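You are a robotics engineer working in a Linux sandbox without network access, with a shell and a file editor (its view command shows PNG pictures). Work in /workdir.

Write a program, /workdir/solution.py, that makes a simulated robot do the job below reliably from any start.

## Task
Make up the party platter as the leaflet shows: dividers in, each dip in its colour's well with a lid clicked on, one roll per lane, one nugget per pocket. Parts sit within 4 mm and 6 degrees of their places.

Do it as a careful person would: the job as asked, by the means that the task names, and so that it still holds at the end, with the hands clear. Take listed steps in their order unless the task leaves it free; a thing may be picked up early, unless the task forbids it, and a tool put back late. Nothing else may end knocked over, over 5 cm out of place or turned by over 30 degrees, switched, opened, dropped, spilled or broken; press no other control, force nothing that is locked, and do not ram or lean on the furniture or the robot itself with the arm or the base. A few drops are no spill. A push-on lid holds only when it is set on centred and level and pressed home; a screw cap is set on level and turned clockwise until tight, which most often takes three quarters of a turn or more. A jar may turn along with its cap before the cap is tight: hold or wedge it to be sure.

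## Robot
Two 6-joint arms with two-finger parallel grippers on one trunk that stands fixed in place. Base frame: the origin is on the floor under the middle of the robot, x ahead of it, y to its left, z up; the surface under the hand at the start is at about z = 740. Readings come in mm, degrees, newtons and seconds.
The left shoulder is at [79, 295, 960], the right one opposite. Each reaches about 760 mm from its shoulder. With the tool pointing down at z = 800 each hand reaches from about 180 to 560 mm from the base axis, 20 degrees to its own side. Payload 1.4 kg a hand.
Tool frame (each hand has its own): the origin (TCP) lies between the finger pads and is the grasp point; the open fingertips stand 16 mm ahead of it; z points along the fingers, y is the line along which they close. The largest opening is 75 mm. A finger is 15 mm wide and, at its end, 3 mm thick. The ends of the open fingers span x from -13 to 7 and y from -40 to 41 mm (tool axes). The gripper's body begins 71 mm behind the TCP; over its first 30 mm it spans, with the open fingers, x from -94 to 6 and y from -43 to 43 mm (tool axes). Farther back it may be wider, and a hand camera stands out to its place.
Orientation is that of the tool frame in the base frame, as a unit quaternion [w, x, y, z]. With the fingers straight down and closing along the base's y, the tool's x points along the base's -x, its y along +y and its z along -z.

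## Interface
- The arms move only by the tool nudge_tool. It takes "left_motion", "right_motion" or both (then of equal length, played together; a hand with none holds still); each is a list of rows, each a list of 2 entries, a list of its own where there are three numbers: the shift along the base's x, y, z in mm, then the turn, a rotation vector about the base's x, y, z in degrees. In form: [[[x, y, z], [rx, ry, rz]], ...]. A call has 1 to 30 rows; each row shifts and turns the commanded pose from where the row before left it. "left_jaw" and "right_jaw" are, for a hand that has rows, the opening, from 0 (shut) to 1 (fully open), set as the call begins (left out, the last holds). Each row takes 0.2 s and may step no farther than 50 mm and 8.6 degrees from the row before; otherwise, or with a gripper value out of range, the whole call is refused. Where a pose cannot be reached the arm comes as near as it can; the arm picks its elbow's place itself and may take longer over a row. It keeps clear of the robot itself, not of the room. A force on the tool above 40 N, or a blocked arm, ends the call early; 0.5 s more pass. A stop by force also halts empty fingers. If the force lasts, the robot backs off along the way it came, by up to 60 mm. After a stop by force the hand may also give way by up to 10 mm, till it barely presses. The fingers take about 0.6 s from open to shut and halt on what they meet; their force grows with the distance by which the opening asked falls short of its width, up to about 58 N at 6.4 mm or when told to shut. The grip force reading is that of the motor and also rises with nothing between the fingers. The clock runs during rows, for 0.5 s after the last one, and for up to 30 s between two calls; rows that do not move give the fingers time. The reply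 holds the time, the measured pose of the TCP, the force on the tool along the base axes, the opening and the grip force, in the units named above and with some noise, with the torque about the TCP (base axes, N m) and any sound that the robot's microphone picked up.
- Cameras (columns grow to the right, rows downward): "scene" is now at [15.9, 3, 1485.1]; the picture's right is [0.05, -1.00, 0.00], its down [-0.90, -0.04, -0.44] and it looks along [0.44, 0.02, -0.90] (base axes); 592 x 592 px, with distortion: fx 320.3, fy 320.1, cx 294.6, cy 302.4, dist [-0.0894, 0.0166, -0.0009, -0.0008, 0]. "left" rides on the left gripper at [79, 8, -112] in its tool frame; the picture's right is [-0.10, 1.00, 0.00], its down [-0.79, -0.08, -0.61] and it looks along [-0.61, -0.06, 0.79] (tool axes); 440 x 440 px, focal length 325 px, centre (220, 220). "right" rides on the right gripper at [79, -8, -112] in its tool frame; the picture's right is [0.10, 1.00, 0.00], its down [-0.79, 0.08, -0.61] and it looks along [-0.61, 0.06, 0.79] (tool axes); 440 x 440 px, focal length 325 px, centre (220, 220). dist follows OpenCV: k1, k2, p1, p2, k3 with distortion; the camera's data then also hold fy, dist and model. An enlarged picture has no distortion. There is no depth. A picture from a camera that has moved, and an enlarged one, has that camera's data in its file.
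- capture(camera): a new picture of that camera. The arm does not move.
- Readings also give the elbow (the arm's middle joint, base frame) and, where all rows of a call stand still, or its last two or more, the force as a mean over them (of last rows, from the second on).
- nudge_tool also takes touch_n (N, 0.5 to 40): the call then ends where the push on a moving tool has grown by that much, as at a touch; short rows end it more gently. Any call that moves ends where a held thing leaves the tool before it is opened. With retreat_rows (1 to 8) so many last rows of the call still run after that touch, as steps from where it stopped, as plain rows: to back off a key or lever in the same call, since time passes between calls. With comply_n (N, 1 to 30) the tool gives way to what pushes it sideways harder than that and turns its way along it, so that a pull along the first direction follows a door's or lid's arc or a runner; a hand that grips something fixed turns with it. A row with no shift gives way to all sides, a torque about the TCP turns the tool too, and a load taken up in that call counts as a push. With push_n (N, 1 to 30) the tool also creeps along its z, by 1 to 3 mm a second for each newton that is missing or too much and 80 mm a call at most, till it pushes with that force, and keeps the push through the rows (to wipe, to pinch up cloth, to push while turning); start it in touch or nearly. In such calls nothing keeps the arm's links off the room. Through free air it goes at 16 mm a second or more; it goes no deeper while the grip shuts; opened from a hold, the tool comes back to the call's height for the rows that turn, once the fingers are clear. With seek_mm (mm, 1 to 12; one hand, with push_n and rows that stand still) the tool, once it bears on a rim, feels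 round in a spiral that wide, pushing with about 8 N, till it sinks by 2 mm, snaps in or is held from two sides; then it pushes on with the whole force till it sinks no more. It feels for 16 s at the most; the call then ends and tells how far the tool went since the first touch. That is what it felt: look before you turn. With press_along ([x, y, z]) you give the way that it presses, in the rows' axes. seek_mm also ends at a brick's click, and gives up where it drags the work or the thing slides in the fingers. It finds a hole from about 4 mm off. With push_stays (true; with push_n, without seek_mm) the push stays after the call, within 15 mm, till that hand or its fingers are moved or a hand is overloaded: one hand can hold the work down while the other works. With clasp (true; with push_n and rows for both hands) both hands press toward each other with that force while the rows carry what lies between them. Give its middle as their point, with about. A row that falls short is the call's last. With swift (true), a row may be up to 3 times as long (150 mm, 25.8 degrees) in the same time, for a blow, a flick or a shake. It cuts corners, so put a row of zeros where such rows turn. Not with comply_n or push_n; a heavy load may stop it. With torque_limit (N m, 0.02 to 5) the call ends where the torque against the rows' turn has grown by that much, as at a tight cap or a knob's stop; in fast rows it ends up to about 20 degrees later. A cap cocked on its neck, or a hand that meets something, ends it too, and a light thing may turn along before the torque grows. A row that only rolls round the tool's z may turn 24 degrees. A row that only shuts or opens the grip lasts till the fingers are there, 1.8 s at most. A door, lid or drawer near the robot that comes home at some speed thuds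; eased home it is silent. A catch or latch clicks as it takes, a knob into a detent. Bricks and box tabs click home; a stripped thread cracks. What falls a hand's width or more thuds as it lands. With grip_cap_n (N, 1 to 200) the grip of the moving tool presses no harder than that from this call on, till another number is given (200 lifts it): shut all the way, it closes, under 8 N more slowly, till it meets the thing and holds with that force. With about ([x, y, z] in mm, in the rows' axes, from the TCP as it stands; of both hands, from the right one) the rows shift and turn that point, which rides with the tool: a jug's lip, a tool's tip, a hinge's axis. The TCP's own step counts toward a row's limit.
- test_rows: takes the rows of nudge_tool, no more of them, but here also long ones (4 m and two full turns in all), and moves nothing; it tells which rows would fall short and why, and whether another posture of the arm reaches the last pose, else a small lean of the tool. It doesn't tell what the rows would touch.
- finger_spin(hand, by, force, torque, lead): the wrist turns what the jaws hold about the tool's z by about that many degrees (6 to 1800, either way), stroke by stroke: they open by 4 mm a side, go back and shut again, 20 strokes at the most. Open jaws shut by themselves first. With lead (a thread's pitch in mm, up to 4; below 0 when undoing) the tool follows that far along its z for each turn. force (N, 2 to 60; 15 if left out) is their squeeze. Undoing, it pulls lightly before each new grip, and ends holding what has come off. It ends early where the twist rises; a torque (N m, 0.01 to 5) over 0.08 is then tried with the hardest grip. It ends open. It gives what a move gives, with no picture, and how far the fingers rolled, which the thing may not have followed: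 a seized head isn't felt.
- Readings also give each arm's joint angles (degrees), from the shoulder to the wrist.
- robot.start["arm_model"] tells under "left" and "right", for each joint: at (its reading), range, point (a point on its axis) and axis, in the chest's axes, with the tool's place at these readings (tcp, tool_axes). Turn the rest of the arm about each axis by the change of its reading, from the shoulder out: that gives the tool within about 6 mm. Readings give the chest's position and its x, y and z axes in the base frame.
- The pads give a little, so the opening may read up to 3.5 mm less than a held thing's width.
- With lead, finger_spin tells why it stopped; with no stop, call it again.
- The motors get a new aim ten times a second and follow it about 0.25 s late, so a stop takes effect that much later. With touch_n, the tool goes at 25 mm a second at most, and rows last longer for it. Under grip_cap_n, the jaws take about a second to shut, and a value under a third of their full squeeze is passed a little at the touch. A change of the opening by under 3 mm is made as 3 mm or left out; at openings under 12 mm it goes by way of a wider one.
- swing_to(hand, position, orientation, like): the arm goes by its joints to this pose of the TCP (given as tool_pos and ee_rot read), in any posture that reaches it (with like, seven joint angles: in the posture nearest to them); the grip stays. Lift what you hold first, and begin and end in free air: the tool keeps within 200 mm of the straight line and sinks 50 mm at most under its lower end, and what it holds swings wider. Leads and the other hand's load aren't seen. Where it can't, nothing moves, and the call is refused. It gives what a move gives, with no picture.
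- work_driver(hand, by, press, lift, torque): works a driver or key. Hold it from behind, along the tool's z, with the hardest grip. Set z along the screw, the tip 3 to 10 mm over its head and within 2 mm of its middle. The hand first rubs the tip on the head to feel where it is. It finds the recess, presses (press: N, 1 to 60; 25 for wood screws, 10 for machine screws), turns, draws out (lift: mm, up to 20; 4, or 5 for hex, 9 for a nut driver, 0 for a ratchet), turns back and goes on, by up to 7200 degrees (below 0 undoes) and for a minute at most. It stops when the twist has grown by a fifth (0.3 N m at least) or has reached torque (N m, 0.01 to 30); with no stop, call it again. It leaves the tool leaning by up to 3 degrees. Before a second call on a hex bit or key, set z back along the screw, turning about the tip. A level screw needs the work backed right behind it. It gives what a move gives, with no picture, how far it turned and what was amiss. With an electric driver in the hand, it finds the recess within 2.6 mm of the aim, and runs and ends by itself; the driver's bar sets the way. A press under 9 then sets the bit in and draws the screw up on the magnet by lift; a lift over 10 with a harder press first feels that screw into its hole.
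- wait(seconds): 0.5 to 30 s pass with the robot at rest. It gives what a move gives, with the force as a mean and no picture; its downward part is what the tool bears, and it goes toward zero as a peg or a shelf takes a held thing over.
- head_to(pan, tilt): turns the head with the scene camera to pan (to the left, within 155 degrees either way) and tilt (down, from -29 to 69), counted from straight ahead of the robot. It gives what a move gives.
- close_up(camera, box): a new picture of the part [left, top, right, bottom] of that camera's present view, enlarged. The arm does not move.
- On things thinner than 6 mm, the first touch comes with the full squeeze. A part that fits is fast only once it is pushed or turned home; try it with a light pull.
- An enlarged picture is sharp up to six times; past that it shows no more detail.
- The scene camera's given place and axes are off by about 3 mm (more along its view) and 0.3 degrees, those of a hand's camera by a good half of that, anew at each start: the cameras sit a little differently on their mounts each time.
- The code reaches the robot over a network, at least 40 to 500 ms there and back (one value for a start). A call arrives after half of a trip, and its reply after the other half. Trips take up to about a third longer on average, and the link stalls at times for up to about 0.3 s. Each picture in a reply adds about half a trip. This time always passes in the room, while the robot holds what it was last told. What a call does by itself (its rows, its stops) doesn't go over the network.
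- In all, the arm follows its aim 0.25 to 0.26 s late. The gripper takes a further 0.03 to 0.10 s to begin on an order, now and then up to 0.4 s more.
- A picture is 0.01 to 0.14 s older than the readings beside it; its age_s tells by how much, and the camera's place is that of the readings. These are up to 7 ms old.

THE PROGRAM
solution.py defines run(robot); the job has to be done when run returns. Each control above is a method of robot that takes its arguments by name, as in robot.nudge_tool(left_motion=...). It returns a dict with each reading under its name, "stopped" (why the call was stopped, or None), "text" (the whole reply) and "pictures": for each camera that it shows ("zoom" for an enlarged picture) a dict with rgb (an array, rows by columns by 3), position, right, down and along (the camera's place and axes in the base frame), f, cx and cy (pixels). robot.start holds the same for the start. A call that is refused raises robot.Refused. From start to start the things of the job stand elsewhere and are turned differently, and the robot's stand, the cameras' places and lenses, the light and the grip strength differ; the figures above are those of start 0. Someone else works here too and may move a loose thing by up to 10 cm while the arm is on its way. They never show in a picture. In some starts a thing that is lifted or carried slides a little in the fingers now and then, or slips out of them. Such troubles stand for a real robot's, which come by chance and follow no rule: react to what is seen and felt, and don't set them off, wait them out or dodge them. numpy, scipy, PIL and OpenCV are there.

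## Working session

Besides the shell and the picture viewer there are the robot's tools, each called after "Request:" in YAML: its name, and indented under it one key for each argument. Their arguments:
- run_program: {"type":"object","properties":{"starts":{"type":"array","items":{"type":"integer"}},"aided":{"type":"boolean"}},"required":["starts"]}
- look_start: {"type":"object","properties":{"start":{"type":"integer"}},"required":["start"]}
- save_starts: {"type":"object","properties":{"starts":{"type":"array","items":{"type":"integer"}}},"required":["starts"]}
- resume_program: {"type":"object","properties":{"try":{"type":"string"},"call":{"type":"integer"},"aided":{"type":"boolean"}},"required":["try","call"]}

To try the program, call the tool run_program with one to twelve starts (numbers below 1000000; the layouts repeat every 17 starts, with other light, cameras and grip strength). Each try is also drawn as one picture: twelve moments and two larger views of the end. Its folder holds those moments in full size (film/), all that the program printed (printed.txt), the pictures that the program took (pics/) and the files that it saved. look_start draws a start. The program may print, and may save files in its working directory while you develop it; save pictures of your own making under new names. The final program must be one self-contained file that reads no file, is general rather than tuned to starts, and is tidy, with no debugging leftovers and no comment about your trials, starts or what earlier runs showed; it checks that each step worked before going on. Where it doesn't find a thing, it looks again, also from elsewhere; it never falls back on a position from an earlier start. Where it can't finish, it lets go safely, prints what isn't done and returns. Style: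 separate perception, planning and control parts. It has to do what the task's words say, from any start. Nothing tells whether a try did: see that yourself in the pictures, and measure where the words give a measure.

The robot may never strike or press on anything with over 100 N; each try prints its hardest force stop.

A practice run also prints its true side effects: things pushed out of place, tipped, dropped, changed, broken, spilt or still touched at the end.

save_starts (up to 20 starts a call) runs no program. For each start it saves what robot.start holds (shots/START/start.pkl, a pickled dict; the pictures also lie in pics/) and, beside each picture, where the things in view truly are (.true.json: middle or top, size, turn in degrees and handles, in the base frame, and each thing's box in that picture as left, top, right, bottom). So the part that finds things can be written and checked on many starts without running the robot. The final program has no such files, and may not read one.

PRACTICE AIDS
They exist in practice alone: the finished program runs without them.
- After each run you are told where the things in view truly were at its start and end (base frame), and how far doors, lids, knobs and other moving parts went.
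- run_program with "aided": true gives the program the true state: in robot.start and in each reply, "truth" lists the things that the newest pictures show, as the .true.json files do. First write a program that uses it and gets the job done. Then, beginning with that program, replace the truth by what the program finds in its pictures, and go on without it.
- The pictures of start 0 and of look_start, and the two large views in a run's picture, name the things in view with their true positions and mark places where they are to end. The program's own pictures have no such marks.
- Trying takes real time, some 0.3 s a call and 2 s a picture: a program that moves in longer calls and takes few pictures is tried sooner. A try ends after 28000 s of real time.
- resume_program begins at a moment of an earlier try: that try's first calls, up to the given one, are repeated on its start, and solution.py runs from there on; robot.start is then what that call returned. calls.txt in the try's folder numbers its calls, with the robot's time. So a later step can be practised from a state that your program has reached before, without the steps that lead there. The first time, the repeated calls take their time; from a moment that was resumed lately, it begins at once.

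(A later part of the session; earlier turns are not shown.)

```bash
cd /workdir && cat src/90_job* src/75_moves* src/70_room*
```

```text
# ======================================================================================
# The job
# ======================================================================================

class Job:
    ALLOWED, AIMED_FOR = (4.0, 6.0), (2.6, 4.0)     # mm and degrees off a place
    TRIES_PER_PLACE = 6

    def __init__(self, robot):
        self.calibration = Calibration()
        self.table = Table(self.calibration)
        self.arms = {hand: Arm(robot, hand, self.calibration) for hand in SIDE}
        self.cameras = Cameras(robot, self.arms, self.table)
        self.hands = Hands(self.arms, self.table, self.cameras)
        self.setbacks = 0

    # ---- looking

    def find_platter(self):
        """Gives a close view of the platter, after searching the whole table for it if need be."""
        view = self.cameras.platter()
        if self.table.sight(view):
            return view
        old = self.table.platter
        self.calibration.loosen_platter(10, 3, search_platter(self.cameras.overview()))
        self.table.carry_along(old)
        view = self.cameras.platter()
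        if not self.table.sight(view):
            raise Setback("the platter is not to be seen")
        return view

    def survey(self):
        """Brings the knowledge of the table up to date, from the scene camera."""
        table = self.table
        for arm in self.arms.values():
            self.hands.park(arm)
        held = self.hands.load and self.hands.load.move.part
        if held:
            held.pose = self.arms[self.hands.load.move.hand].pose @ self.hands.load.held
        views = [self.find_platter(), *self.cameras.sides()]
        table.forget(table.review(views, [part for part in table.parts if part is not held]))
        for kind in table.missing():
            table.search(kind, views)
        return views

    def search_closely(self, views):
        """Looks for missing parts with the hands' cameras, first where the scene camera sees least."""
        table = self.table
        spots = [(x, board[1, 3] + y) for x in (195, 640, 420) for y in (70, -70) for board in table.boards]
        for x, y in spots + [(x, table.platter[1, 3]) for x in (195, 400)]:
            left = y > table.platter[1, 3]
            if any(kind.food == left for kind in table.missing()) or table.missing() and x == 420:
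                arm = self.arms["left" if left else "right"]
                view = self.hands.look_at(arm, np.array([x, y, TABLE + 15]), 0, -30 if x < 300 else 0)
                views += [view] * bool(view)
                for kind in table.missing():
                    table.search(kind, views[-1:])
        for kind in table.missing():
            table.search(kind, views, leniency=0.3)

    def calibrate(self, arm):
        """Learns an arm's errors from views of the platter; they count only if it stayed in place."""
        for _ in range(3):
            before = copy.deepcopy(vars(self.calibration))
            centre = self.table.platter[:3, 3] + UP * 10
            bearing = np.arctan2(*(centre - shoulder(arm.hand))[1::-1]) / DEG
            views = (self.hands.look_at(arm, centre, bearing + yaw * SIDE[arm.hand], tilt, distance)
                     for yaw, tilt, distance in ((0, 0, 300), (55, 10, 250), (-50, 0, 300), (-10, -20, 300)))
            sights = sum(bool(view) and self.table.sight(view) for view in views)
            self.hands.park(arm)
            if self.table.sight(self.cameras.platter()) and sights >= 3:
                return
            vars(self.calibration).update(before)
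            self.survey()
        raise Setback(f"the {arm.hand} camera does not find the platter")

    def get_ready(self):
        table = self.table
        for arm in self.arms.values():
            arm.follow(np.linspace(arm.joints, PARKED, 12)[1:], 35, FULL_GAP)
        overview = self.cameras.overview()
        self.calibration.loosen_platter(10, 3, search_platter(overview))
        table.read_ring_colours(self.find_platter())
        table.boards, table.leaflet = search_boards(overview, table.platter), search_leaflet(overview, table.platter)
        for arm in self.arms.values():
            self.calibrate(arm)
        self.search_closely(self.survey())
        table.clips = [divider.pose for divider in table.parts_of(DIVIDER)]

    # ---- doing

    def in_place(self, place, limits):
        part = self.table.occupant(place)
        return bool(part) and self.table.suits(part, place) and all(np.less(self.table.miss(part, place), limits))

    def seated(self, place):
        return self.in_place(place, self.AIMED_FOR if place.tries < 3 else self.ALLOWED)

    def done(self, place):
        return place.clicked if place.kind is LID else self.seated(place)

    def open_places(self, kind):
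        places = self.table.places_of(kind)
        if kind is LID:
            places = [place for place, well in zip(places, self.table.places_of(CUP)) if self.in_place(well, self.ALLOWED)]
        return [place for place in places if not self.done(place) and place.tries < self.TRIES_PER_PLACE]

    def advance(self, places):
        """Does one thing toward filling some places; tells whether there was any."""
        place, planner = places[0], Planner(self.table, self.setbacks)
        if place.kind is LID and self.seated(place):
            place.tries += 1
            lid = self.table.occupant(place)
            place.clicked = self.hands.press(lid, *planner.press(lid))
            return True
        move = planner.next_move([place for place in places if not self.seated(place)])
        if move:
            if self.hands.approach(move) and Planner(self.table).still_possible(move):
                self.hands.take(move)
                (move.place or place).tries += bool(move.place)
                self.hands.put(move.goal)
                self.hands.check_put(move)
        return bool(move)

    def recover(self, setback):
        print("Trying anew:", setback)
        self.setbacks += 1
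        self.hands.check_load()
        views = self.survey()
        if self.hands.load:
            self.unload(self.hands.load)
        else:
            self.search_closely(views)

    def unload(self, load):
        """Takes a load on to its place if it can still get there, or else back."""
        move = load.move
        goal = move.goal if load.goal is None else self.table.platter @ load.goal
        load.attempts += 1
        if load.attempts < 3 and Planner(self.table).still_reachable(move, goal):
            self.hands.put(goal)
        else:
            self.hands.put(load.origin)
        self.hands.check_put(move)

    def do_step(self, kind):
        self.setbacks, setback = 0, None
        for _ in range(5 * kind.count + 6):
            try:
                if setback:
                    self.recover(setback)
                places, setback = self.open_places(kind), None
                if not places or not self.advance(places):
                    return
            except Setback as error:
                setback = error

    def work(self):
        self.get_ready()
        for _ in range(3):
            for kind, _ in LEAFLET_STEPS:
                self.do_step(kind)
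            self.search_closely(self.survey())
            if not any(self.open_places(kind) for kind, _ in LEAFLET_STEPS):
                break

    def report(self):
        undone = [place for place in self.table.places
                  if not (self.done(place) or place.kind is not LID and self.in_place(place, self.ALLOWED))]
        for place in undone:
            print(f"Not done: {place.kind.name} {self.table.places_of(place.kind).index(place) + 1}")
        if not undone:
            print("The platter is made up.")


def run(robot):
    job = Job(robot)
    try:
        job.work()
    except Setback as setback:
        print("Giving up:", setback)
    job.report()
# ======================================================================================
# Planning: grips and moves
# ======================================================================================

class Grips:
    """The ways to hold a kind of part: tool poses in the part's frame, with a cost and a width each.

    The tool's axis passes through the part at a level above its middle and some way along it,
    and the fingertips reach a depth beyond that point.
    """

    def __init__(self, kind, levels, depths, yaws, tilts, leans=(0,), alongs=(0,), best_tilt=0):
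        yaw, tilt, lean, along, level, depth = combinations(yaws, tilts, leans, alongs, levels, depths)
        R = pointing(yaw, tilt, lean)
        self.tools = frame(np.c_[along, 0 * along, level] + R[:, :, 2] * (depth - FINGER_TIP)[:, None], R)
        self.widths = np.ptp(R[:, :, 1] @ kind.hull.T, axis=1)
        skew = 0 if kind.round else abs(wrap(yaw, 180))
        self.costs = (((tilt - best_tilt) / 25) ** 2 + (lean / 11) ** 2 + (along / (0.35 * kind.half[0])) ** 2
                      + 3 * (1 - depth / depths[0]) ** 2 + level - levels[0] + np.minimum(skew / 12, 4))


ALL_ROUND = range(0, 360, 15)
GRIPS = {
    DIVIDER: Grips(DIVIDER, (9,), (10, 6), (0, 180), range(-20, 41, 5), alongs=range(-60, 61, 15), best_tilt=15),
    CUP: Grips(CUP, (13,), (11, 8), ALL_ROUND, range(-20, 46, 5)),
    LID: Grips(LID, (1.5,), (4, 3, 2), ALL_ROUND, range(-20, 36, 5)),
    ROLL: Grips(ROLL, (0,), (7, 5, 3, 1), (0, 180), range(-30, 41, 10), range(-42, 43, 6), range(-30, 31, 15)),
    NUGGET: Grips(NUGGET, (0, 3), (7, 5, 3, 0, -3), ALL_ROUND, (*range(-30, 31, 10), 36, 42, 46, 49, 52),
                  (-20, -14, -7, 0, 7, 14, 20)),
}

# Each: how much wider than the part the fingers open, the margin around them, and what that costs.
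PICK_OPENINGS = ((15, 4, 0.0), (9, 2, 0.7), (5.5, 1, 2.5))
RELEASE_OPENINGS = ((9, 3, 0.0), (5.5, 2, 0.3), (5, 1, 1.5))


@dataclass
class Move:
    """One pick and place."""
    part: Part
    hand: str
    choice: int                # of the kind's grips
    pick_gap: float
    release_gap: float
    goal: np.ndarray           # where the part is let go
    cost: float
    place: Place = None        # none for a stop on the way

    @property
    def grip(self):
        return GRIPS[self.part.kind].tools[self.choice]

    @property
    def width(self):
        return GRIPS[self.part.kind].widths[self.choice]


def rate_grips(model, room, kind, pose, chosen, openings):
    """For some of a kind's grips: what it costs to use each on a part at a pose, and how wide to open."""
    grips, foot = GRIPS[kind], apply(pose, kind.hull)[:, 2].min()
    tools, widths = pose @ grips.tools[chosen], grips.widths[chosen]
    if not len(chosen):
        return widths, widths
    above = hovering(tools, foot)
    between = [shifted(tools, (above - tools)[:, :3, 3] * share) for share in (0.3, 0.6)]
    effort = strain(model, tools, widths.max() + 6)
    for stop in (above, *between):
        able = np.isfinite(effort)
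        effort[able] = np.maximum(effort[able], strain(model, stop[able], widths.max() + 6))
    costs, gaps = np.full(len(tools), np.inf), np.zeros(len(tools))
    for width, (wider, margin, price) in itertools.product(np.unique(widths.round()), openings):
        left = np.flatnonzero(np.isfinite(effort) & np.isinf(costs) & (widths.round() == width))
        gap = min(max(width + wider, 14), FULL_GAP)
        for stop in (tools, *between):
            left = left[room.clearance(stop[left], hand_points(width, gap), margin) > (1.2 if margin > 1 else 0)]
        costs[left], gaps[left] = effort[left] + price, gap
    return costs, gaps


class Planner:
    """Chooses the next move toward filling some places."""
    EASY, RELAY = 5.0, 2.0
    TIERS = 0, 1, 2.5, 5, 8, 12, np.inf

    def __init__(self, table, setbacks=0):
        self.table, self.setbacks = table, setbacks
        self.models = {hand: table.calibration.arm(hand) for hand in SIDE}
        self.rooms, self.known_picks = {}, {}

    def room(self, part):
        if part not in self.rooms:
            self.rooms[part] = Room(self.table, without=part)
        return self.rooms[part]

    def picks(self, part, pose, hand, tier):
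        """The grips of one range of cost that take a part at a pose, with their costs and openings."""
        key = part, pose.tobytes(), hand, tier
        if key not in self.known_picks:
            own = GRIPS[part.kind].costs
            own = own + np.random.default_rng(self.setbacks).random(len(own)) * min(0.5 * self.setbacks, 4)
            chosen = np.flatnonzero((own >= tier[0]) & (own < tier[1]))
            costs, gaps = rate_grips(self.models[hand], self.room(part), part.kind, pose, chosen, PICK_OPENINGS)
            self.known_picks[key] = chosen, costs + own[chosen], gaps
        return self.known_picks[key]

    def direct(self, part, start, goal, limit=np.inf):
        """The best single move that takes a part from one pose to another for less than a limit."""
        kind, room, best = part.kind, self.room(part), None
        for tier, (hand, model) in itertools.product(zip(self.TIERS, self.TIERS[1:]), self.models.items()):
            if tier[0] >= limit:
                break
            chosen, pick_costs, pick_gaps = self.picks(part, start, hand, tier)
            for turn, drop in itertools.product(range(0, 360, 30 if kind.round else 180), (0, 1.5, 3) if kind.food else (0,)):
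                able = np.flatnonzero(pick_costs < limit)
                end = shifted(goal @ frame(R=rz(turn)), UP * drop)
                costs, gaps = rate_grips(model, room, kind, end, chosen[able], RELEASE_OPENINGS)
                costs += pick_costs[able] + 0.3 * drop + abs(wrap(heading(end) - heading(start))) / 200
                if costs.min(initial=np.inf) < limit:
                    k, limit = costs.argmin(), costs.min()
                    best = Move(part, hand, chosen[able[k]], pick_gaps[able[k]], gaps[k], end, limit)
        return best

    def stops(self, part):
        """Free, level spots on the boards where a part can be put down on its way, the handiest first."""
        table, kind, room = self.table, part.kind, self.room(part)
        x, y, yaw = combinations(range(250, 480, 25), range(-450, 460, 25), (0, 90))
        spots = frame(np.c_[x, y, 0 * x + TABLE + BOARD + kind.half[2]], table.platter[:3, :3] @ rz(yaw))
        under = apply(spots, surface(-kind.half * [1, 1, 0], kind.half * [1, 1, 0], 8))
        level = (room.height(under, 14) < TABLE + BOARD + 1) & (room.height(under, 0) > TABLE + BOARD - 1)
        spots = spots[level.all(1) & (np.linalg.norm(spots[:, :3, 3] - part.centre, axis=1) > 30)]
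        order = np.linalg.norm(spots[:, :2, 3] - (330, np.sign(part.centre[1]) * 230), axis=1).argsort()
        return list(spots[order[:15:3]]) if kind is not DIVIDER else []

    def relay(self, part, place, limit):
        """The first of several moves that take a part to a place, with the cost of them all."""
        table, goal, best = self.table, self.table.goal(place), None
        pockets = [table.goal(other) for other in table.places_of(part.kind)
                   if part.kind is NUGGET and other is not place and not table.blocker(other)]
        for stop in pockets + self.stops(part):
            first = self.direct(part, part.pose, stop, limit - self.RELAY)
            if first:
                second = self.direct(part, stop, goal, limit - self.RELAY - first.cost)
                first.cost += self.RELAY + (second.cost if second else 40 + norm(stop[:3, 3] - goal[:3, 3]) / 50)
                if first.cost < limit:
                    best, limit = first, first.cost
        return best

    def aside(self, part):
        return next(filter(None, (self.direct(part, part.pose, stop) for stop in self.stops(part))), None)

    def fill(self, place):
        table, best = self.table, None
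        blocker = table.blocker(place)
        if blocker and not table.suits(blocker, place):
            return self.aside(blocker)
        kept = [table.occupant(other) for other in table.places[:table.places.index(place)]]
        parts = [blocker] if blocker else [part for part in table.parts if table.suits(part, place) and part not in kept]
        for part in sorted(parts, key=table.settled):
            if not (best and table.settled(part) and best.cost < self.EASY):
                best = self.direct(part, part.pose, table.goal(place), best.cost if best else np.inf) or best
        if best:
            best.place = place
        for part in parts if not best or best.cost > self.EASY else ():
            best = self.relay(part, place, best.cost if best else np.inf) or best
        return best

    def still_reachable(self, move, goal):
        """Whether a move's grip can put its part down at a pose."""
        room = self.room(move.part)
        return np.isfinite(rate_grips(self.models[move.hand], room, move.part.kind, goal, [move.choice], RELEASE_OPENINGS)[0][0])

    def still_possible(self, move):
        """Whether a move's grip suits its part as now seen; sets the opening anew."""
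        part = move.part
        (cost,), (gap,) = rate_grips(self.models[move.hand], self.room(part), part.kind, part.pose, [move.choice], PICK_OPENINGS)
        move.pick_gap = gap
        return np.isfinite(cost)

    def press(self, lid):
        """The hand and the tool pose that put shut fingertips on the middle of a lid."""
        R = pointing(*combinations(ALL_ROUND, range(-20, 36, 5)))
        lowest = np.c_[np.clip(-R[:, 2, 0] * 30, -4, 5), 0 * R[:, 2, 0], 0 * R[:, 2, 0] + FINGER_TIP]
        tools = frame(lid.centre + UP * LID.half[2] - (R @ lowest[..., None])[..., 0], R)
        costs = {hand: strain(model, tools, 0) + strain(model, hovering(tools, lid.centre[2]), 0) + 10 * (1 + R[:, 2, 2])
                 for hand, model in self.models.items()}
        hand = min(costs, key=lambda hand: costs[hand].min())
        return hand, tools[costs[hand].argmin()]

    def next_move(self, places):
        return next(filter(None, map(self.fill, places)), None)


# ======================================================================================
# Planning: where a hand fits
# ======================================================================================

CARRY_HEIGHT = TABLE + 60      # above everything that lies on the table


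def finger_points(shut, opened):
    """Points on both fingers, from the pads at one opening to the backs at a wider one."""
    points = []
    for z in (16, 13, 9, 4, -2, -9, -17, -26, -38, -52, -66):
        back = np.interp(z, (-70, -25, 2, 14, 16), (-70, -42, -16, -7, -4))
        front = np.interp(z, (11, 16), (8, 5))
        thickness = np.interp(z, (-66, -53, -30, -5, 11, 16), (24, 22, 13, 4.6, 3, 2))
        xs = np.linspace(back, front, 5)
        points += [(x, side * y, z) for x in xs for side in (-1, 1) for y in (shut / 2 + 1, opened / 2 + thickness)]
    return np.array(points)


CAMERA_POINTS = np.vstack([lathe((15, -21), (26, -5), (24, 12)), [(0, 0, -26)]])[:, ::-1] * [-1, 1, 1] + [86, 0, -129]
BODY_POINTS = np.vstack([surface((-98, -52, -104), (10, 52, -68), 14), CAMERA_POINTS,
                         lathe((38, -125), (55, -150), (75, -175), (70, -220)) - [WRIST_TO_TCP[0], 0, 0]])


def hand_points(shut, opened):
    return np.vstack([finger_points(shut, opened), BODY_POINTS])


def guarded_points(gap):
    """The edges of the boxes around a hand that the robot keeps clear of its own body."""
    boxes = [((-9, 7), gap / 2 + 3.3, (-20, 16)), ((-52, 6.5), gap / 2 + 13.8, (-51, -22)),
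             ((-85, 6), gap / 2 + 24, (-68, -51)), ((-94, 6), 43, (-101, -71))]
    edges = [combinations(xs, (-y, y), np.linspace(*zs, 7)).T for xs, y, zs in boxes]
    return np.vstack(edges + [CAMERA_POINTS])


def strain(model, tools, gap):
    """How awkward some tool poses are for an arm; infinite where it cannot take them."""
    q = model.rough_joints(tools)
    slack = np.nan_to_num(np.minimum(q - JOINT_LOW, JOINT_HIGH - q), nan=-1)
    stretch = 6 * ramp(np.nan_to_num(q[..., 2]), 62, JOINT_LOW[2]) ** 2
    cost = np.where(slack.min(-1) > 0, (ramp(slack, 14, 0) ** 2).sum(-1) + stretch, np.inf)
    near = np.isfinite(cost) & (tools[..., 0, 3] < PLATE_HIGH[0] + 200)
    points = apply(forward(model.hand, q[near]), guarded_points(gap))
    from_plate = np.linalg.norm(np.maximum(np.maximum(PLATE_LOW - points, points - PLATE_HIGH), 0), axis=-1)
    from_arm = np.linalg.norm((points - shoulder(model.hand))[..., :2], axis=-1) - 62
    room = np.minimum(from_plate, from_arm).min(-1, initial=np.inf)
    cost[near] += np.where(room > 7.5, ramp(room, 20, 7.5) ** 2, np.inf)
    return cost


class Room:
    """A map of how high things reach, in cells of one mm."""
    LOW, HIGH = np.array([60, -760]), np.array([1000, 760])

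    def __init__(self, table, without=None):
        self.cells = np.full(self.HIGH - self.LOW, TABLE, np.float32)
        self.widened = {}
        for board in table.boards:
            self.add(apply(board, box((*-BOARD_HALF, 0), (*BOARD_HALF, BOARD))))
        for clip in table.clips:
            self.add(apply(clip, CLIP_RAIL))
        self.add_relief(table.platter, block([*PLATTER_HALF, 0]), platter_relief)
        self.add_relief(table.leaflet, LEAFLET, lambda points: np.interp(points[..., 0], *LEAFLET[:3, ::2].T, 0, 0)
                        * (abs(points[..., 1]) < LEAFLET[:, 1].max()))
        for part in table.parts:
            if part is not without:
                self.add(part.corners)

    def window(self, points):
        low, high = (np.clip(v[:2], self.LOW, self.HIGH).astype(int) for v in (points.min(0) - 2, points.max(0) + 3))
        (a, b), (c, d) = low - self.LOW, high - self.LOW
        return self.cells[a:c, b:d], low, high

    def add(self, corners):
        cells, low, _ = self.window(corners)
        if cells.size:
            body = np.zeros(cells.shape, np.float32)
            outline = cv2.convexHull((corners[:, 1::-1] - low[::-1]).astype(np.float32))[:, 0]
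            fill(body, outline, float(corners[:, 2].max()))
            np.maximum(cells, body, out=cells)

    def add_relief(self, pose, corners, relief):
        cells, low, high = self.window(apply(pose, corners))
        points = apply(inverse(pose), ground_grid(low + 0.5, high, TABLE, 1))
        np.maximum(cells, TABLE + relief(points).astype(np.float32), out=cells)

    def height(self, points, margin):
        """The highest thing within a margin of each point."""
        if margin not in self.widened:
            disc = cv2.getStructuringElement(cv2.MORPH_ELLIPSE if margin < 6 else cv2.MORPH_RECT, (2 * margin + 1,) * 2)
            self.widened[margin] = cv2.dilate(self.cells, disc)
        at = (np.clip(points[..., :2], self.LOW, self.HIGH - 1) - self.LOW).astype(int)
        return self.widened[margin][at[..., 0], at[..., 1]]

    def clearance(self, poses, points, margin):
        """How far a body stays above everything, at each of some poses."""
        points = apply(poses, points)
        return (points[..., 2] - self.height(points, margin)).min(-1)


def way_out(tool):
    """The line along which open fingers come and go: upward, clear of the plate, and along their pads."""
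    closing = tool[..., :3, 1]
    wish = UP + [0.6, 0, 0] * ramp(apply(tool, [[0, 0, FINGER_TIP]])[..., 0] - PLATE_HIGH[0], 45, 20)
    return unit(wish - closing * (closing * wish).sum(-1, keepdims=True))


def hovering(tool, foot):
    """The pose on the way out at which a part's foot has risen to the carrying height."""
    way = way_out(tool)
    return shifted(tool, way * np.maximum(CARRY_HEIGHT - foot, 30) / way[..., 2:])


def route(model, room, start, end, points, gap):
    """Joint angles that lead from one posture to another with the hand's points in free air."""
    ends = model.rough_pose(np.array([start, end]))
    count = int(max(norm(difference(*ends)[:3]) / 22, abs(end - start).max() / 5)) + 3
    t = np.linspace(0, 1, count)[:, None]
    direct = model.rough_pose(start + (end - start) * t)
    lowest = apply(direct, points)[..., 2].min(1, keepdims=True)
    floor, bulge = min(lowest[0, 0], lowest[-1, 0]), np.minimum(1.4 * np.sin(np.pi * t), 1)
    inward = (shoulder(model.hand) + [290, 0, 0] - direct[:, :3, 3]) * [1, 1, 0]
    for rise, pull in ((0, 0), (0, 0.15), (35, 0), (35, 0.3), (90, 0), (90, 0.4), (90, 0.8), (160, 0.8)):
        tools = shifted(direct, UP * np.maximum(floor + rise * bulge - lowest, 0) + pull * bulge * inward)
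        if np.isfinite(strain(model, tools[1:-1], gap)).all():
            clearance = room.clearance(tools, points, 12)
            if clearance.min() >= min(6, clearance[0], clearance[-1]):
                return model.rough_joints(tools)[1:]
    return None


def lookout(model, room, target, yaw, tilt=0.0, distance=280.0):
    """A tool pose, as near to the wish as may be, from which the hand's camera sees a point past the fingers."""
    turn, nod, lean, farther = combinations(range(-60, 61, 10), range(-40, 31, 10), (-20, 0, 20), (-0.25, 0, 0.25, 0.5))
    R = pointing(yaw + turn, tilt + nod, lean)
    ahead = model.mount[:3, 3] + np.outer(distance * (1 + farther), model.mount[:3, :3] @ [0, -0.17, 1])
    tools = frame(target - (R @ ahead[..., None])[..., 0], R)
    cost = (turn / 30) ** 2 + (nod / 25) ** 2 + (lean / 20) ** 2 + (farther / 0.25) ** 2 + 2 * strain(model, tools, FULL_GAP)
    points = hand_points(FULL_GAP, FULL_GAP)
    cost[(room.clearance(tools, points, 25) < 20) | (apply(tools, points)[..., 2].min(1) < CARRY_HEIGHT)] = np.inf
    return tools[cost.argmin()] if np.isfinite(cost.min()) else None
```

```bash
cd /workdir && cat src/40_views* src/50_platter*
```

```text
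# ======================================================================================
# Perception: pictures and edge fitting
# ======================================================================================

def stated_pose(picture):
    axes = np.column_stack([picture[k] for k in ("right", "down", "along")])
    return frame(picture["position"], rot(rotvec(axes)))


def sample(image, uv):
    uv = (uv - 0.5).astype(np.float32)
    return cv2.remap(image, uv[..., 0], uv[..., 1], cv2.INTER_LINEAR, borderMode=cv2.BORDER_REPLICATE)


def fill(mask, uv, value=1):
    cv2.fillPoly(mask, [np.round((np.clip(uv, -1e5, 1e5) - 0.5) * 4).astype(np.int32)], value, shift=2)


class View:
    """A picture, where its camera stood, and which of its pixels the robot itself covers."""

    def __init__(self, picture, pose, camera):
        self.camera, self.pose, self.stated = camera, pose, stated_pose(picture)
        self.rgb = np.asarray(picture["rgb"])[..., :3].astype(np.float32)
        self.focal = np.array([picture["f"], picture.get("fy", picture["f"])])
        self.centre = np.array([picture["cx"], picture["cy"]])
        self.distortion = picture.get("dist")
        self.covered = np.zeros(self.rgb.shape[:2], np.uint8)
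        self.layers = {}

    @property
    def eye(self):
        return self.pose[:3, 3]

    def local(self, points):
        return (np.asarray(points, float) - self.eye) @ self.pose[:3, :3]

    def project(self, points):
        X = self.local(points)
        xy = X[..., :2] / np.maximum(X[..., 2:], 1.0)
        if self.distortion is not None:
            k1, k2, p1, p2 = self.distortion[:4]
            x, y = xy[..., 0], xy[..., 1]
            r = x * x + y * y
            g = 1 + k1 * r + k2 * r * r
            xy = np.stack([x * g + 2 * p1 * x * y + p2 * (r + 2 * x * x),
                           y * g + p1 * (r + 2 * y * y) + 2 * p2 * x * y], -1)
        return xy * self.focal + self.centre

    def scale(self, point):
        """Pixels per mm at a point."""
        return self.focal[0] / max(self.local(point)[2], 1.0)

    def clear(self, uv, covered=None):
        """Which pixels lie inside the picture and are not covered."""
        covered = self.covered if covered is None else covered
        size = np.array(covered.shape[::-1])
        at = np.clip(uv, 0, size - 1).astype(int)
        return ((uv > 2) & (uv < size - 2)).all(-1) & (covered[at[..., 1], at[..., 0]] == 0)

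    def layer(self, make):
        if make not in self.layers:
            self.layers[make] = make(self).astype(np.float32)
        return self.layers[make]

    def cover(self, mask, points, margin=1.0):
        """Marks in a mask what a convex body hides."""
        near, depth = 20.0, self.local(points)[:, 2:]
        ahead = depth[:, 0] > near
        if ahead.any():
            a, b, da, db = points[ahead, None], points[None, ~ahead], depth[ahead, None], depth[None, ~ahead]
            points = np.vstack([points[ahead], (a + (b - a) * (da - near) / (da - db)).reshape(-1, 3)])
            hull = cv2.convexHull(np.clip(self.project(points), -1e4, 1e4).astype(np.float32))[:, 0]
            fill(mask, hull)
            width = int(np.clip(2 * margin * self.scale(points.mean(0)), 1, 60))
            cv2.polylines(mask, [hull.astype(np.int32)], True, 1, width)

    def cover_hand(self, tool, gap):
        for side in (-1, 1):
            finger = (FINGER_OUTLINE + [0, gap / 2, 0]) * [1, side, 1]
            fill(self.covered, self.project(apply(tool, finger)))
        body = [(6, -70, -66), (6, 70, -66), (20, 70, -110), (20, -70, -110)]
        fill(self.covered, self.project(apply(tool, body)))
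        self.covered = cv2.dilate(self.covered, np.ones((7, 7)))

    def cover_arm(self, hand, q):
        points, tool = chain(hand, q)
        points = np.vstack([shoulder(hand) - UP * 60, points])
        for link, radius in zip(zip(points, points[1:]), (42, 42, 42, 48)):
            self.cover(self.covered, np.vstack([end + block([radius] * 3) for end in link]))
        for low, high in (((-94, -62, -170), (10, 62, -50)), ((-45, -52, -50), (10, 52, 16)),
                          ((0, -22, -145), (105, 22, -110))):
            self.cover(self.covered, apply(tool, box(low, high)))

    def flatten(self, image, grid, covered=None):
        """The image as it would look from straight above, and where that is known."""
        uv = self.project(grid)
        seen = self.clear(uv, covered) & (self.local(grid)[..., 2] > 20)
        return sample(image, uv), seen


def ground_grid(low, high, z, step):
    x, y = np.meshgrid(np.arange(low[0], high[0], step), np.arange(low[1], high[1], step), indexing="ij")
    return np.stack([x, y, np.full_like(x, z, dtype=float)], -1)


def smooth(image, sigma):
    return cv2.GaussianBlur(image.astype(np.float32), (0, 0), sigma)


def outside_box(points, half, rounding=0.0):
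    """The distance from the outline of a rounded rectangle, below zero inside."""
    d = abs(points[..., :2]) - half[:2] + rounding
    return np.linalg.norm(np.maximum(d, 0), axis=-1) + np.minimum(d.max(-1), 0) - rounding


def search_shape(view, image, grid, bands, size, yaws, count=1, apart=0, covered=None):
    """Slides a shape over a top view of the image; gives the best places as (score, pose).

    bands(points) tells which points lie in the shape's bright band and which in its dark one.
    """
    top, seen = view.flatten(image, grid, covered)
    step = grid[1, 0, 0] - grid[0, 0, 0]
    y, x, width, length = cv2.boundingRect(seen.astype(np.uint8))
    if not width:
        return []
    top, seen, grid = (a[x:x + length, y:y + width].astype(np.float32) for a in (top, seen, grid))
    size = np.ceil(size / step) * step
    around = ground_grid((-size, -size), (size + 0.1, size + 0.1), 0, step)

    def mean(band):
        kernel = (band / band.sum()).astype(np.float32)
        total, share = (cv2.filter2D(a, -1, kernel, borderType=cv2.BORDER_CONSTANT) for a in (top * seen, seen))
        return total / np.maximum(share, 0.05), share

    scores = []
    for yaw in yaws:
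        (bright, share), (dark, dark_share) = map(mean, bands(around @ rz(yaw)))
        scores.append((bright - dark) * ramp(np.minimum(share, dark_share + 0.2), 0.4, 0.9) ** 0.5)
    score, turn, found = np.max(scores, 0), np.argmax(scores, 0), []
    for _ in range(count):
        at = np.unravel_index(score.argmax(), score.shape)
        found.append((float(score[at]), frame(grid[at], rz(yaws[turn[at]]))))
        score[np.linalg.norm(grid - grid[at], axis=-1) < apart] = -1
    return found


@dataclass
class Edges:
    """Points of a model at which a layer of the picture falls off, or shows a bright stripe."""
    points: np.ndarray
    outward: np.ndarray        # across the edge, at right angles to the line of sight
    layer: object
    least: float               # the weakest step that counts
    half_width: float = 0.0    # of a stripe, in pixels
    weight: float = 1.0
    farther: float = 1.0       # how many times farther than others they are looked for


def across(view, points, tangents, outward):
    m = unit(np.cross(tangents, points - view.eye))
    return m * np.sign((m * outward).sum(-1, keepdims=True))


def silhouette(view, points, spacing):
    """Evenly spread points on the outline of a convex body, and the directions out of it."""
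    uv = view.project(points).astype(np.float32)
    ring = points[cv2.convexHull(uv, returnPoints=False)[:, 0]]
    ring = np.vstack([ring, ring[:1]])
    run = np.r_[0, np.cumsum(np.linalg.norm(np.diff(view.project(ring), axis=0), axis=1))]
    step = spacing * view.scale(points.mean(0))

    def at(s):
        return np.column_stack([np.interp(s % run[-1], run, ring[:, k]) for k in range(3)])

    s = np.linspace(0, run[-1], max(int(run[-1] / step), 8), endpoint=False)
    found = at(s)
    return found, across(view, found, at(s + step / 2) - at(s - step / 2), found - points.mean(0))


def find_edges(view, edges, reach, covered=None):
    """Looks across each edge. Gives its offset in mm, whether it is in view and whether it was found."""
    uv = view.project(edges.points)
    normal = unit(edges.outward @ view.pose[:3, :2])
    tangent = normal[:, ::-1] * [1, -1]
    pixels = ((view.project(edges.points + edges.outward) - uv) * normal).sum(1)
    span = max(reach * float(np.median(pixels)), 1.5)
    offsets = np.linspace(-span, span, min(2 * int(span * 3) + 1, 81))
    image = view.layer(edges.layer)

    def line(at):
        return sum(sample(image, uv[:, None] + normal[:, None] * at[..., None] + tangent[:, None] * k)
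                   for k in (-1.5, 0, 1.5)) / 3

    def fall(at):
        at = np.broadcast_to(at, (len(uv), len(offsets)))
        return line(at - 0.8) - line(at + 0.8)

    width = np.reshape(edges.half_width, (-1, 1))
    step = np.minimum(fall(offsets + width), -fall(offsets - width)) if width.any() else fall(offsets)
    best = (step * (1 - 0.4 * (offsets / span) ** 2)).argmax(1)
    inner = best.clip(1, len(offsets) - 2)
    a, b, c = (step[np.arange(len(uv)), inner + k] for k in (-1, 0, 1))
    offset = offsets[inner] + (offsets[1] - offsets[0]) * np.clip((a - c) / np.minimum(a - 2 * b + c, -1e-6) / 2, -1, 1)
    visible = view.clear(uv, covered) & (view.local(edges.points)[:, 2] > 20)
    found = visible & (best == inner) & (b > edges.least) & view.clear(uv + normal * offset[:, None], covered)
    return offset / np.maximum(pixels, 1e-3), visible, found


@dataclass
class Fit:
    pose: np.ndarray
    information: np.ndarray    # what the edges alone tell of the pose
    matched: int
    visible: int

    @property
    def share(self):
        return self.matched / max(self.visible, 1)


def fit_pose(edges_at, expected, doubt, reaches, noise, start=None, swell=1e-3):
    """Moves a model until its edges lie on those of the pictures.

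    edges_at(pose) lists (view, edges, covered). doubt is the covariance of the expected pose,
    reaches tell how far to look in each round, noise is the scatter of one edge point, and swell
    is by how much the whole outline may be wider or narrower than the model's.
    """
    pose = expected if start is None else start
    prior = np.diag(np.full(7, swell ** -2.0))
    prior[:6, :6] = np.linalg.inv(doubt)
    fit = Fit(pose, np.zeros((6, 6)), 0, 0)
    for reach in reaches:
        rows, offsets, weights, visible = [np.zeros((0, 7))], [np.zeros(0)], [np.zeros((0, 2))], 0
        for view, edges, covered in edges_at(pose):
            if len(edges.points):
                offset, shown, found = find_edges(view, edges, reach * edges.farther, covered)
                m = edges.outward[found]
                rows.append(np.c_[m, np.cross(edges.points[found] - pose[:3, 3], m) * DEG, np.ones(len(m))])
                offsets.append(offset[found])
                weights.append(np.tile([edges.weight, edges.farther], (len(m), 1)))
                visible += int(shown.sum())
        J, offset, (weight, farther) = np.vstack(rows), np.concatenate(offsets), np.vstack(weights).T
        away, change = np.r_[difference(expected, pose), 0], np.zeros(7)
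        for width in np.geomspace(max(reach, noise), max(reach / 5, noise), 6):
            w = weight / (1 + ((offset - J @ change) / (width * farther)) ** 2) ** 2 / noise ** 2
            information = J.T @ (J * w[:, None])
            change = np.linalg.solve(information + prior, J.T @ (w * offset) + prior @ away)
        pose = changed(pose, change[:6])
        fit = Fit(pose, information[:6, :6], int((abs(offset - J @ change) < 1.5 * noise).sum()), visible)
    return fit


def spread(shift, turn):
    return np.diag(np.r_[np.broadcast_to(shift, 3), np.broadcast_to(turn, 3)] ** 2.0)


# ======================================================================================
# Perception: the platter, and the calibration of arms and cameras on it
# ======================================================================================

def redness_of_light(view):
    """The red channel, in which all three wells' rings stand out from the black platter."""
    return smooth(view.rgb[..., 0], 0.7)


def darkness(view):
    return -smooth(view.rgb.max(2), 0.7)


def colourfulness(view):
    rgb = smooth(view.rgb, 0.8)
    return (rgb.max(2) - rgb.min(2)) / (rgb.max(2) + 25)


def platter_lines():
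    """Points, outward directions and half widths of the rings, the rim and the low walls."""
    ring = circle(36)
    rings = [(np.r_[well, RING_TOP] + ring * radius, ring * side)
             for well in WELLS for radius, side in ((RING_OUTER, 1), (RING_INNER, -1))]

    def line(a, b, z, count, outward):
        return np.linspace(np.r_[a, z], np.r_[b, z], count), np.tile(outward, (count, 1))

    (hx, hy), (px, py) = PLATTER_HALF, POCKET_HALF
    rim = [line((s * hx, 15 - hy), (s * hx, hy - 15), RIM_TOP, 31, (s, 0, 0)) for s in (-1, 1)]
    rim += [line((15 - hx, s * hy), (hx - 15, s * hy), RIM_TOP, 23, (0, s, 0)) for s in (-1, 1)]
    walls = [line((k * LANE_PITCH, RIB_SPAN[0] + 6), (k * LANE_PITCH, RIB_SPAN[1] - 6), RIB_TOP, 10, (1, 0, 0))
             for k in range(-2, 3)]
    for (x, y), s in itertools.product(POCKETS, (-1, 1)):
        walls.append(line((x + s * px, y - 18), (x + s * px, y + 18), RIB_TOP, 5, (1, 0, 0)))
        walls += [line((x + s * 15, y + t * py), (x + s * 26, y + t * py), RIB_TOP, 2, (0, 1, 0)) for t in (-1, 1)]
    return [tuple(np.vstack(part).astype(float) for part in zip(*group)) for group in (rings, rim, walls)]


PLATTER_LINES = platter_lines()


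def platter_edges(view, pose, covered, walls):
    found = []
    for group, (points, outward) in zip(("rings", "rim", "walls"), PLATTER_LINES):
        points, outward = apply(pose, points), outward @ pose[:3, :3].T
        m = across(view, points, np.cross(pose[:3, 2], outward), outward)
        if group == "rings":
            found.append(Edges(points, m, redness_of_light, 6))
        elif group == "rim":
            against_ground = ((view.eye - points) * outward).sum(1) < -10
            found.append(Edges(points[against_ground], m[against_ground], darkness, 8))
        elif walls:
            width = 1.6 * (m * outward).sum(1) * view.focal[0] / np.maximum(view.local(points)[:, 2], 20)
            found.append(Edges(points, m, redness_of_light, 3, width))
    return [(view, edges, covered) for edges in found]


def fit_platter(view, expected, doubt, covered=None, start=None, wide=False):
    if wide:
        start = fit_pose(lambda T: platter_edges(view, T, covered, False), expected, doubt, (7, 7, 4), 1.0, start).pose
    return fit_pose(lambda T: platter_edges(view, T, covered, True), expected, doubt, (3, 2, 1.2), 0.5, start)


def align_rings(view, expected):
    """Slides and turns the three rings over the picture; for a camera that is not yet calibrated."""
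    colour = smooth(np.clip((view.layer(colourfulness) - 0.25) * 5, 0, 1), 2.5) * (view.covered == 0)
    ring = circle(16)
    bands = [(view.project(apply(expected, np.vstack([np.r_[well, RING_TOP - 2] + ring * radius for well in WELLS]))),
              weight) for radius, weight in ((28, 1.0), (12, -0.6), (44, -0.6))]
    middle = bands[0][0].mean(0)
    slides = ground_grid((-66, -66), (67, 67), 0, 3)[..., :2].reshape(-1, 1, 2)
    best = []
    for angle, zoom in itertools.product(range(-9, 10, 3), (0.92, 1, 1.08)):
        M = rz(angle)[:2, :2] * zoom
        score = sum(weight * sample(colour, (uv - middle) @ M.T + middle + slides).sum(1) for uv, weight in bands)
        best.append((score.max(), angle, zoom, *slides[score.argmax(), 0]))
    _, angle, zoom, *slide = max(best)
    depth = view.local(expected[:3, 3])[2]
    here = view.local(expected[:3, 3]) + np.r_[np.array(slide) * depth / view.focal, 0]
    return frame(apply(view.pose, here / zoom), rot(unit(expected[:3, 3] - view.eye) * angle) @ expected[:3, :3])


def search_platter(view):
    """The pose of the dark tray in a picture of the whole table."""
    def bands(points):
        outside = outside_box(points, PLATTER_HALF)
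        return (outside > 2) & (outside < 12), (outside < 0) & (outside > -14)

    grid = ground_grid((100, -500), (850, 500), TABLE + RIM_TOP - 4, 2.5)
    light = np.log(10 - view.layer(darkness))
    (_, pose), = search_shape(view, light, grid, bands, 230, np.arange(-50, 50, 2.0))
    return shifted(pose, UP * (4 - RIM_TOP))


class Calibration:
    """A Kalman filter over the scene camera's error, both arms' errors and the platter's pose.

    Every sight of the platter narrows them down.
    """
    SLICES = {"scene": slice(0, 6), "left": slice(6, 18), "right": slice(18, 30), "platter": slice(30, 33)}
    UNMODELLED = {"scene": spread(0.1, 0.01), "left": spread(0.6, 0.16), "right": spread(0.6, 0.16)}

    def __init__(self):
        self.state = np.zeros(33)
        self.covariance = np.diag(np.array([3.0] * 3 + [0.25] * 3 + ArmModel.DOUBT * 2 + [1.0] * 3) ** 2)

    def arm(self, hand, state=None):
        return ArmModel(hand, (self.state if state is None else state)[self.SLICES[hand]])

    def camera(self, name, stated, state=None):
        """Where a camera truly is, given its pose as stated."""
        if name == "scene":
            return changed(stated, (self.state if state is None else state)[:6])
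        arm = self.arm(name, state)
        return arm.true_pose(solve_joints(name, stated @ inverse(camera_mount(name)))) @ arm.mount

    def platter(self, state=None):
        x, y, yaw = (self.state if state is None else state)[30:]
        return frame((x, y, TABLE), rz(yaw))

    def loosen_platter(self, shift, turn, pose=None):
        if pose is not None:
            self.state[30:] = pose[0, 3], pose[1, 3], heading(pose)
        self.covariance[30:, 30:] += np.diag([shift ** 2, shift ** 2, turn ** 2])

    def linearised(self, view, relative, state):
        def miss(x):
            return difference(self.camera(view.camera, view.stated, x) @ relative, self.platter(x))

        here, H = miss(state), np.zeros((6, 33))
        for k in np.r_[self.SLICES[view.camera], self.SLICES["platter"]]:
            H[:, k] = (here - miss(state + 0.05 * np.eye(33)[k])) / 0.05
        A = lever(self.platter(state)[:3, 3] - view.eye)
        return here, H, A @ self.UNMODELLED[view.camera] @ A.T

    def doubt(self, view):
        """The covariance of the platter's pose as this view should show it."""
        _, H, unmodelled = self.linearised(view, inverse(view.pose) @ self.platter(), self.state)
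        return H @ self.covariance @ H.T + unmodelled

    def update(self, view, expected, doubt, fit):
        """Takes in a fit that was drawn toward `expected`; moves the view's camera to suit."""
        information = fit.information + np.eye(6) * 1e-4
        pull = np.linalg.solve(information, np.linalg.solve(doubt, difference(fit.pose, expected)))
        relative = inverse(view.pose) @ changed(fit.pose, pull)
        state = self.state
        for _ in range(3):
            miss, H, unmodelled = self.linearised(view, relative, state)
            S = H @ self.covariance @ H.T + unmodelled + np.linalg.inv(information)
            gain = self.covariance @ H.T @ np.linalg.inv(S)
            state = self.state + gain @ (miss + H @ (state - self.state))
        self.state, self.covariance = state, self.covariance - gain @ S @ gain.T
        self.covariance = (self.covariance + self.covariance.T) / 2
        view.pose = self.platter() @ inverse(fit.pose) @ view.pose
```

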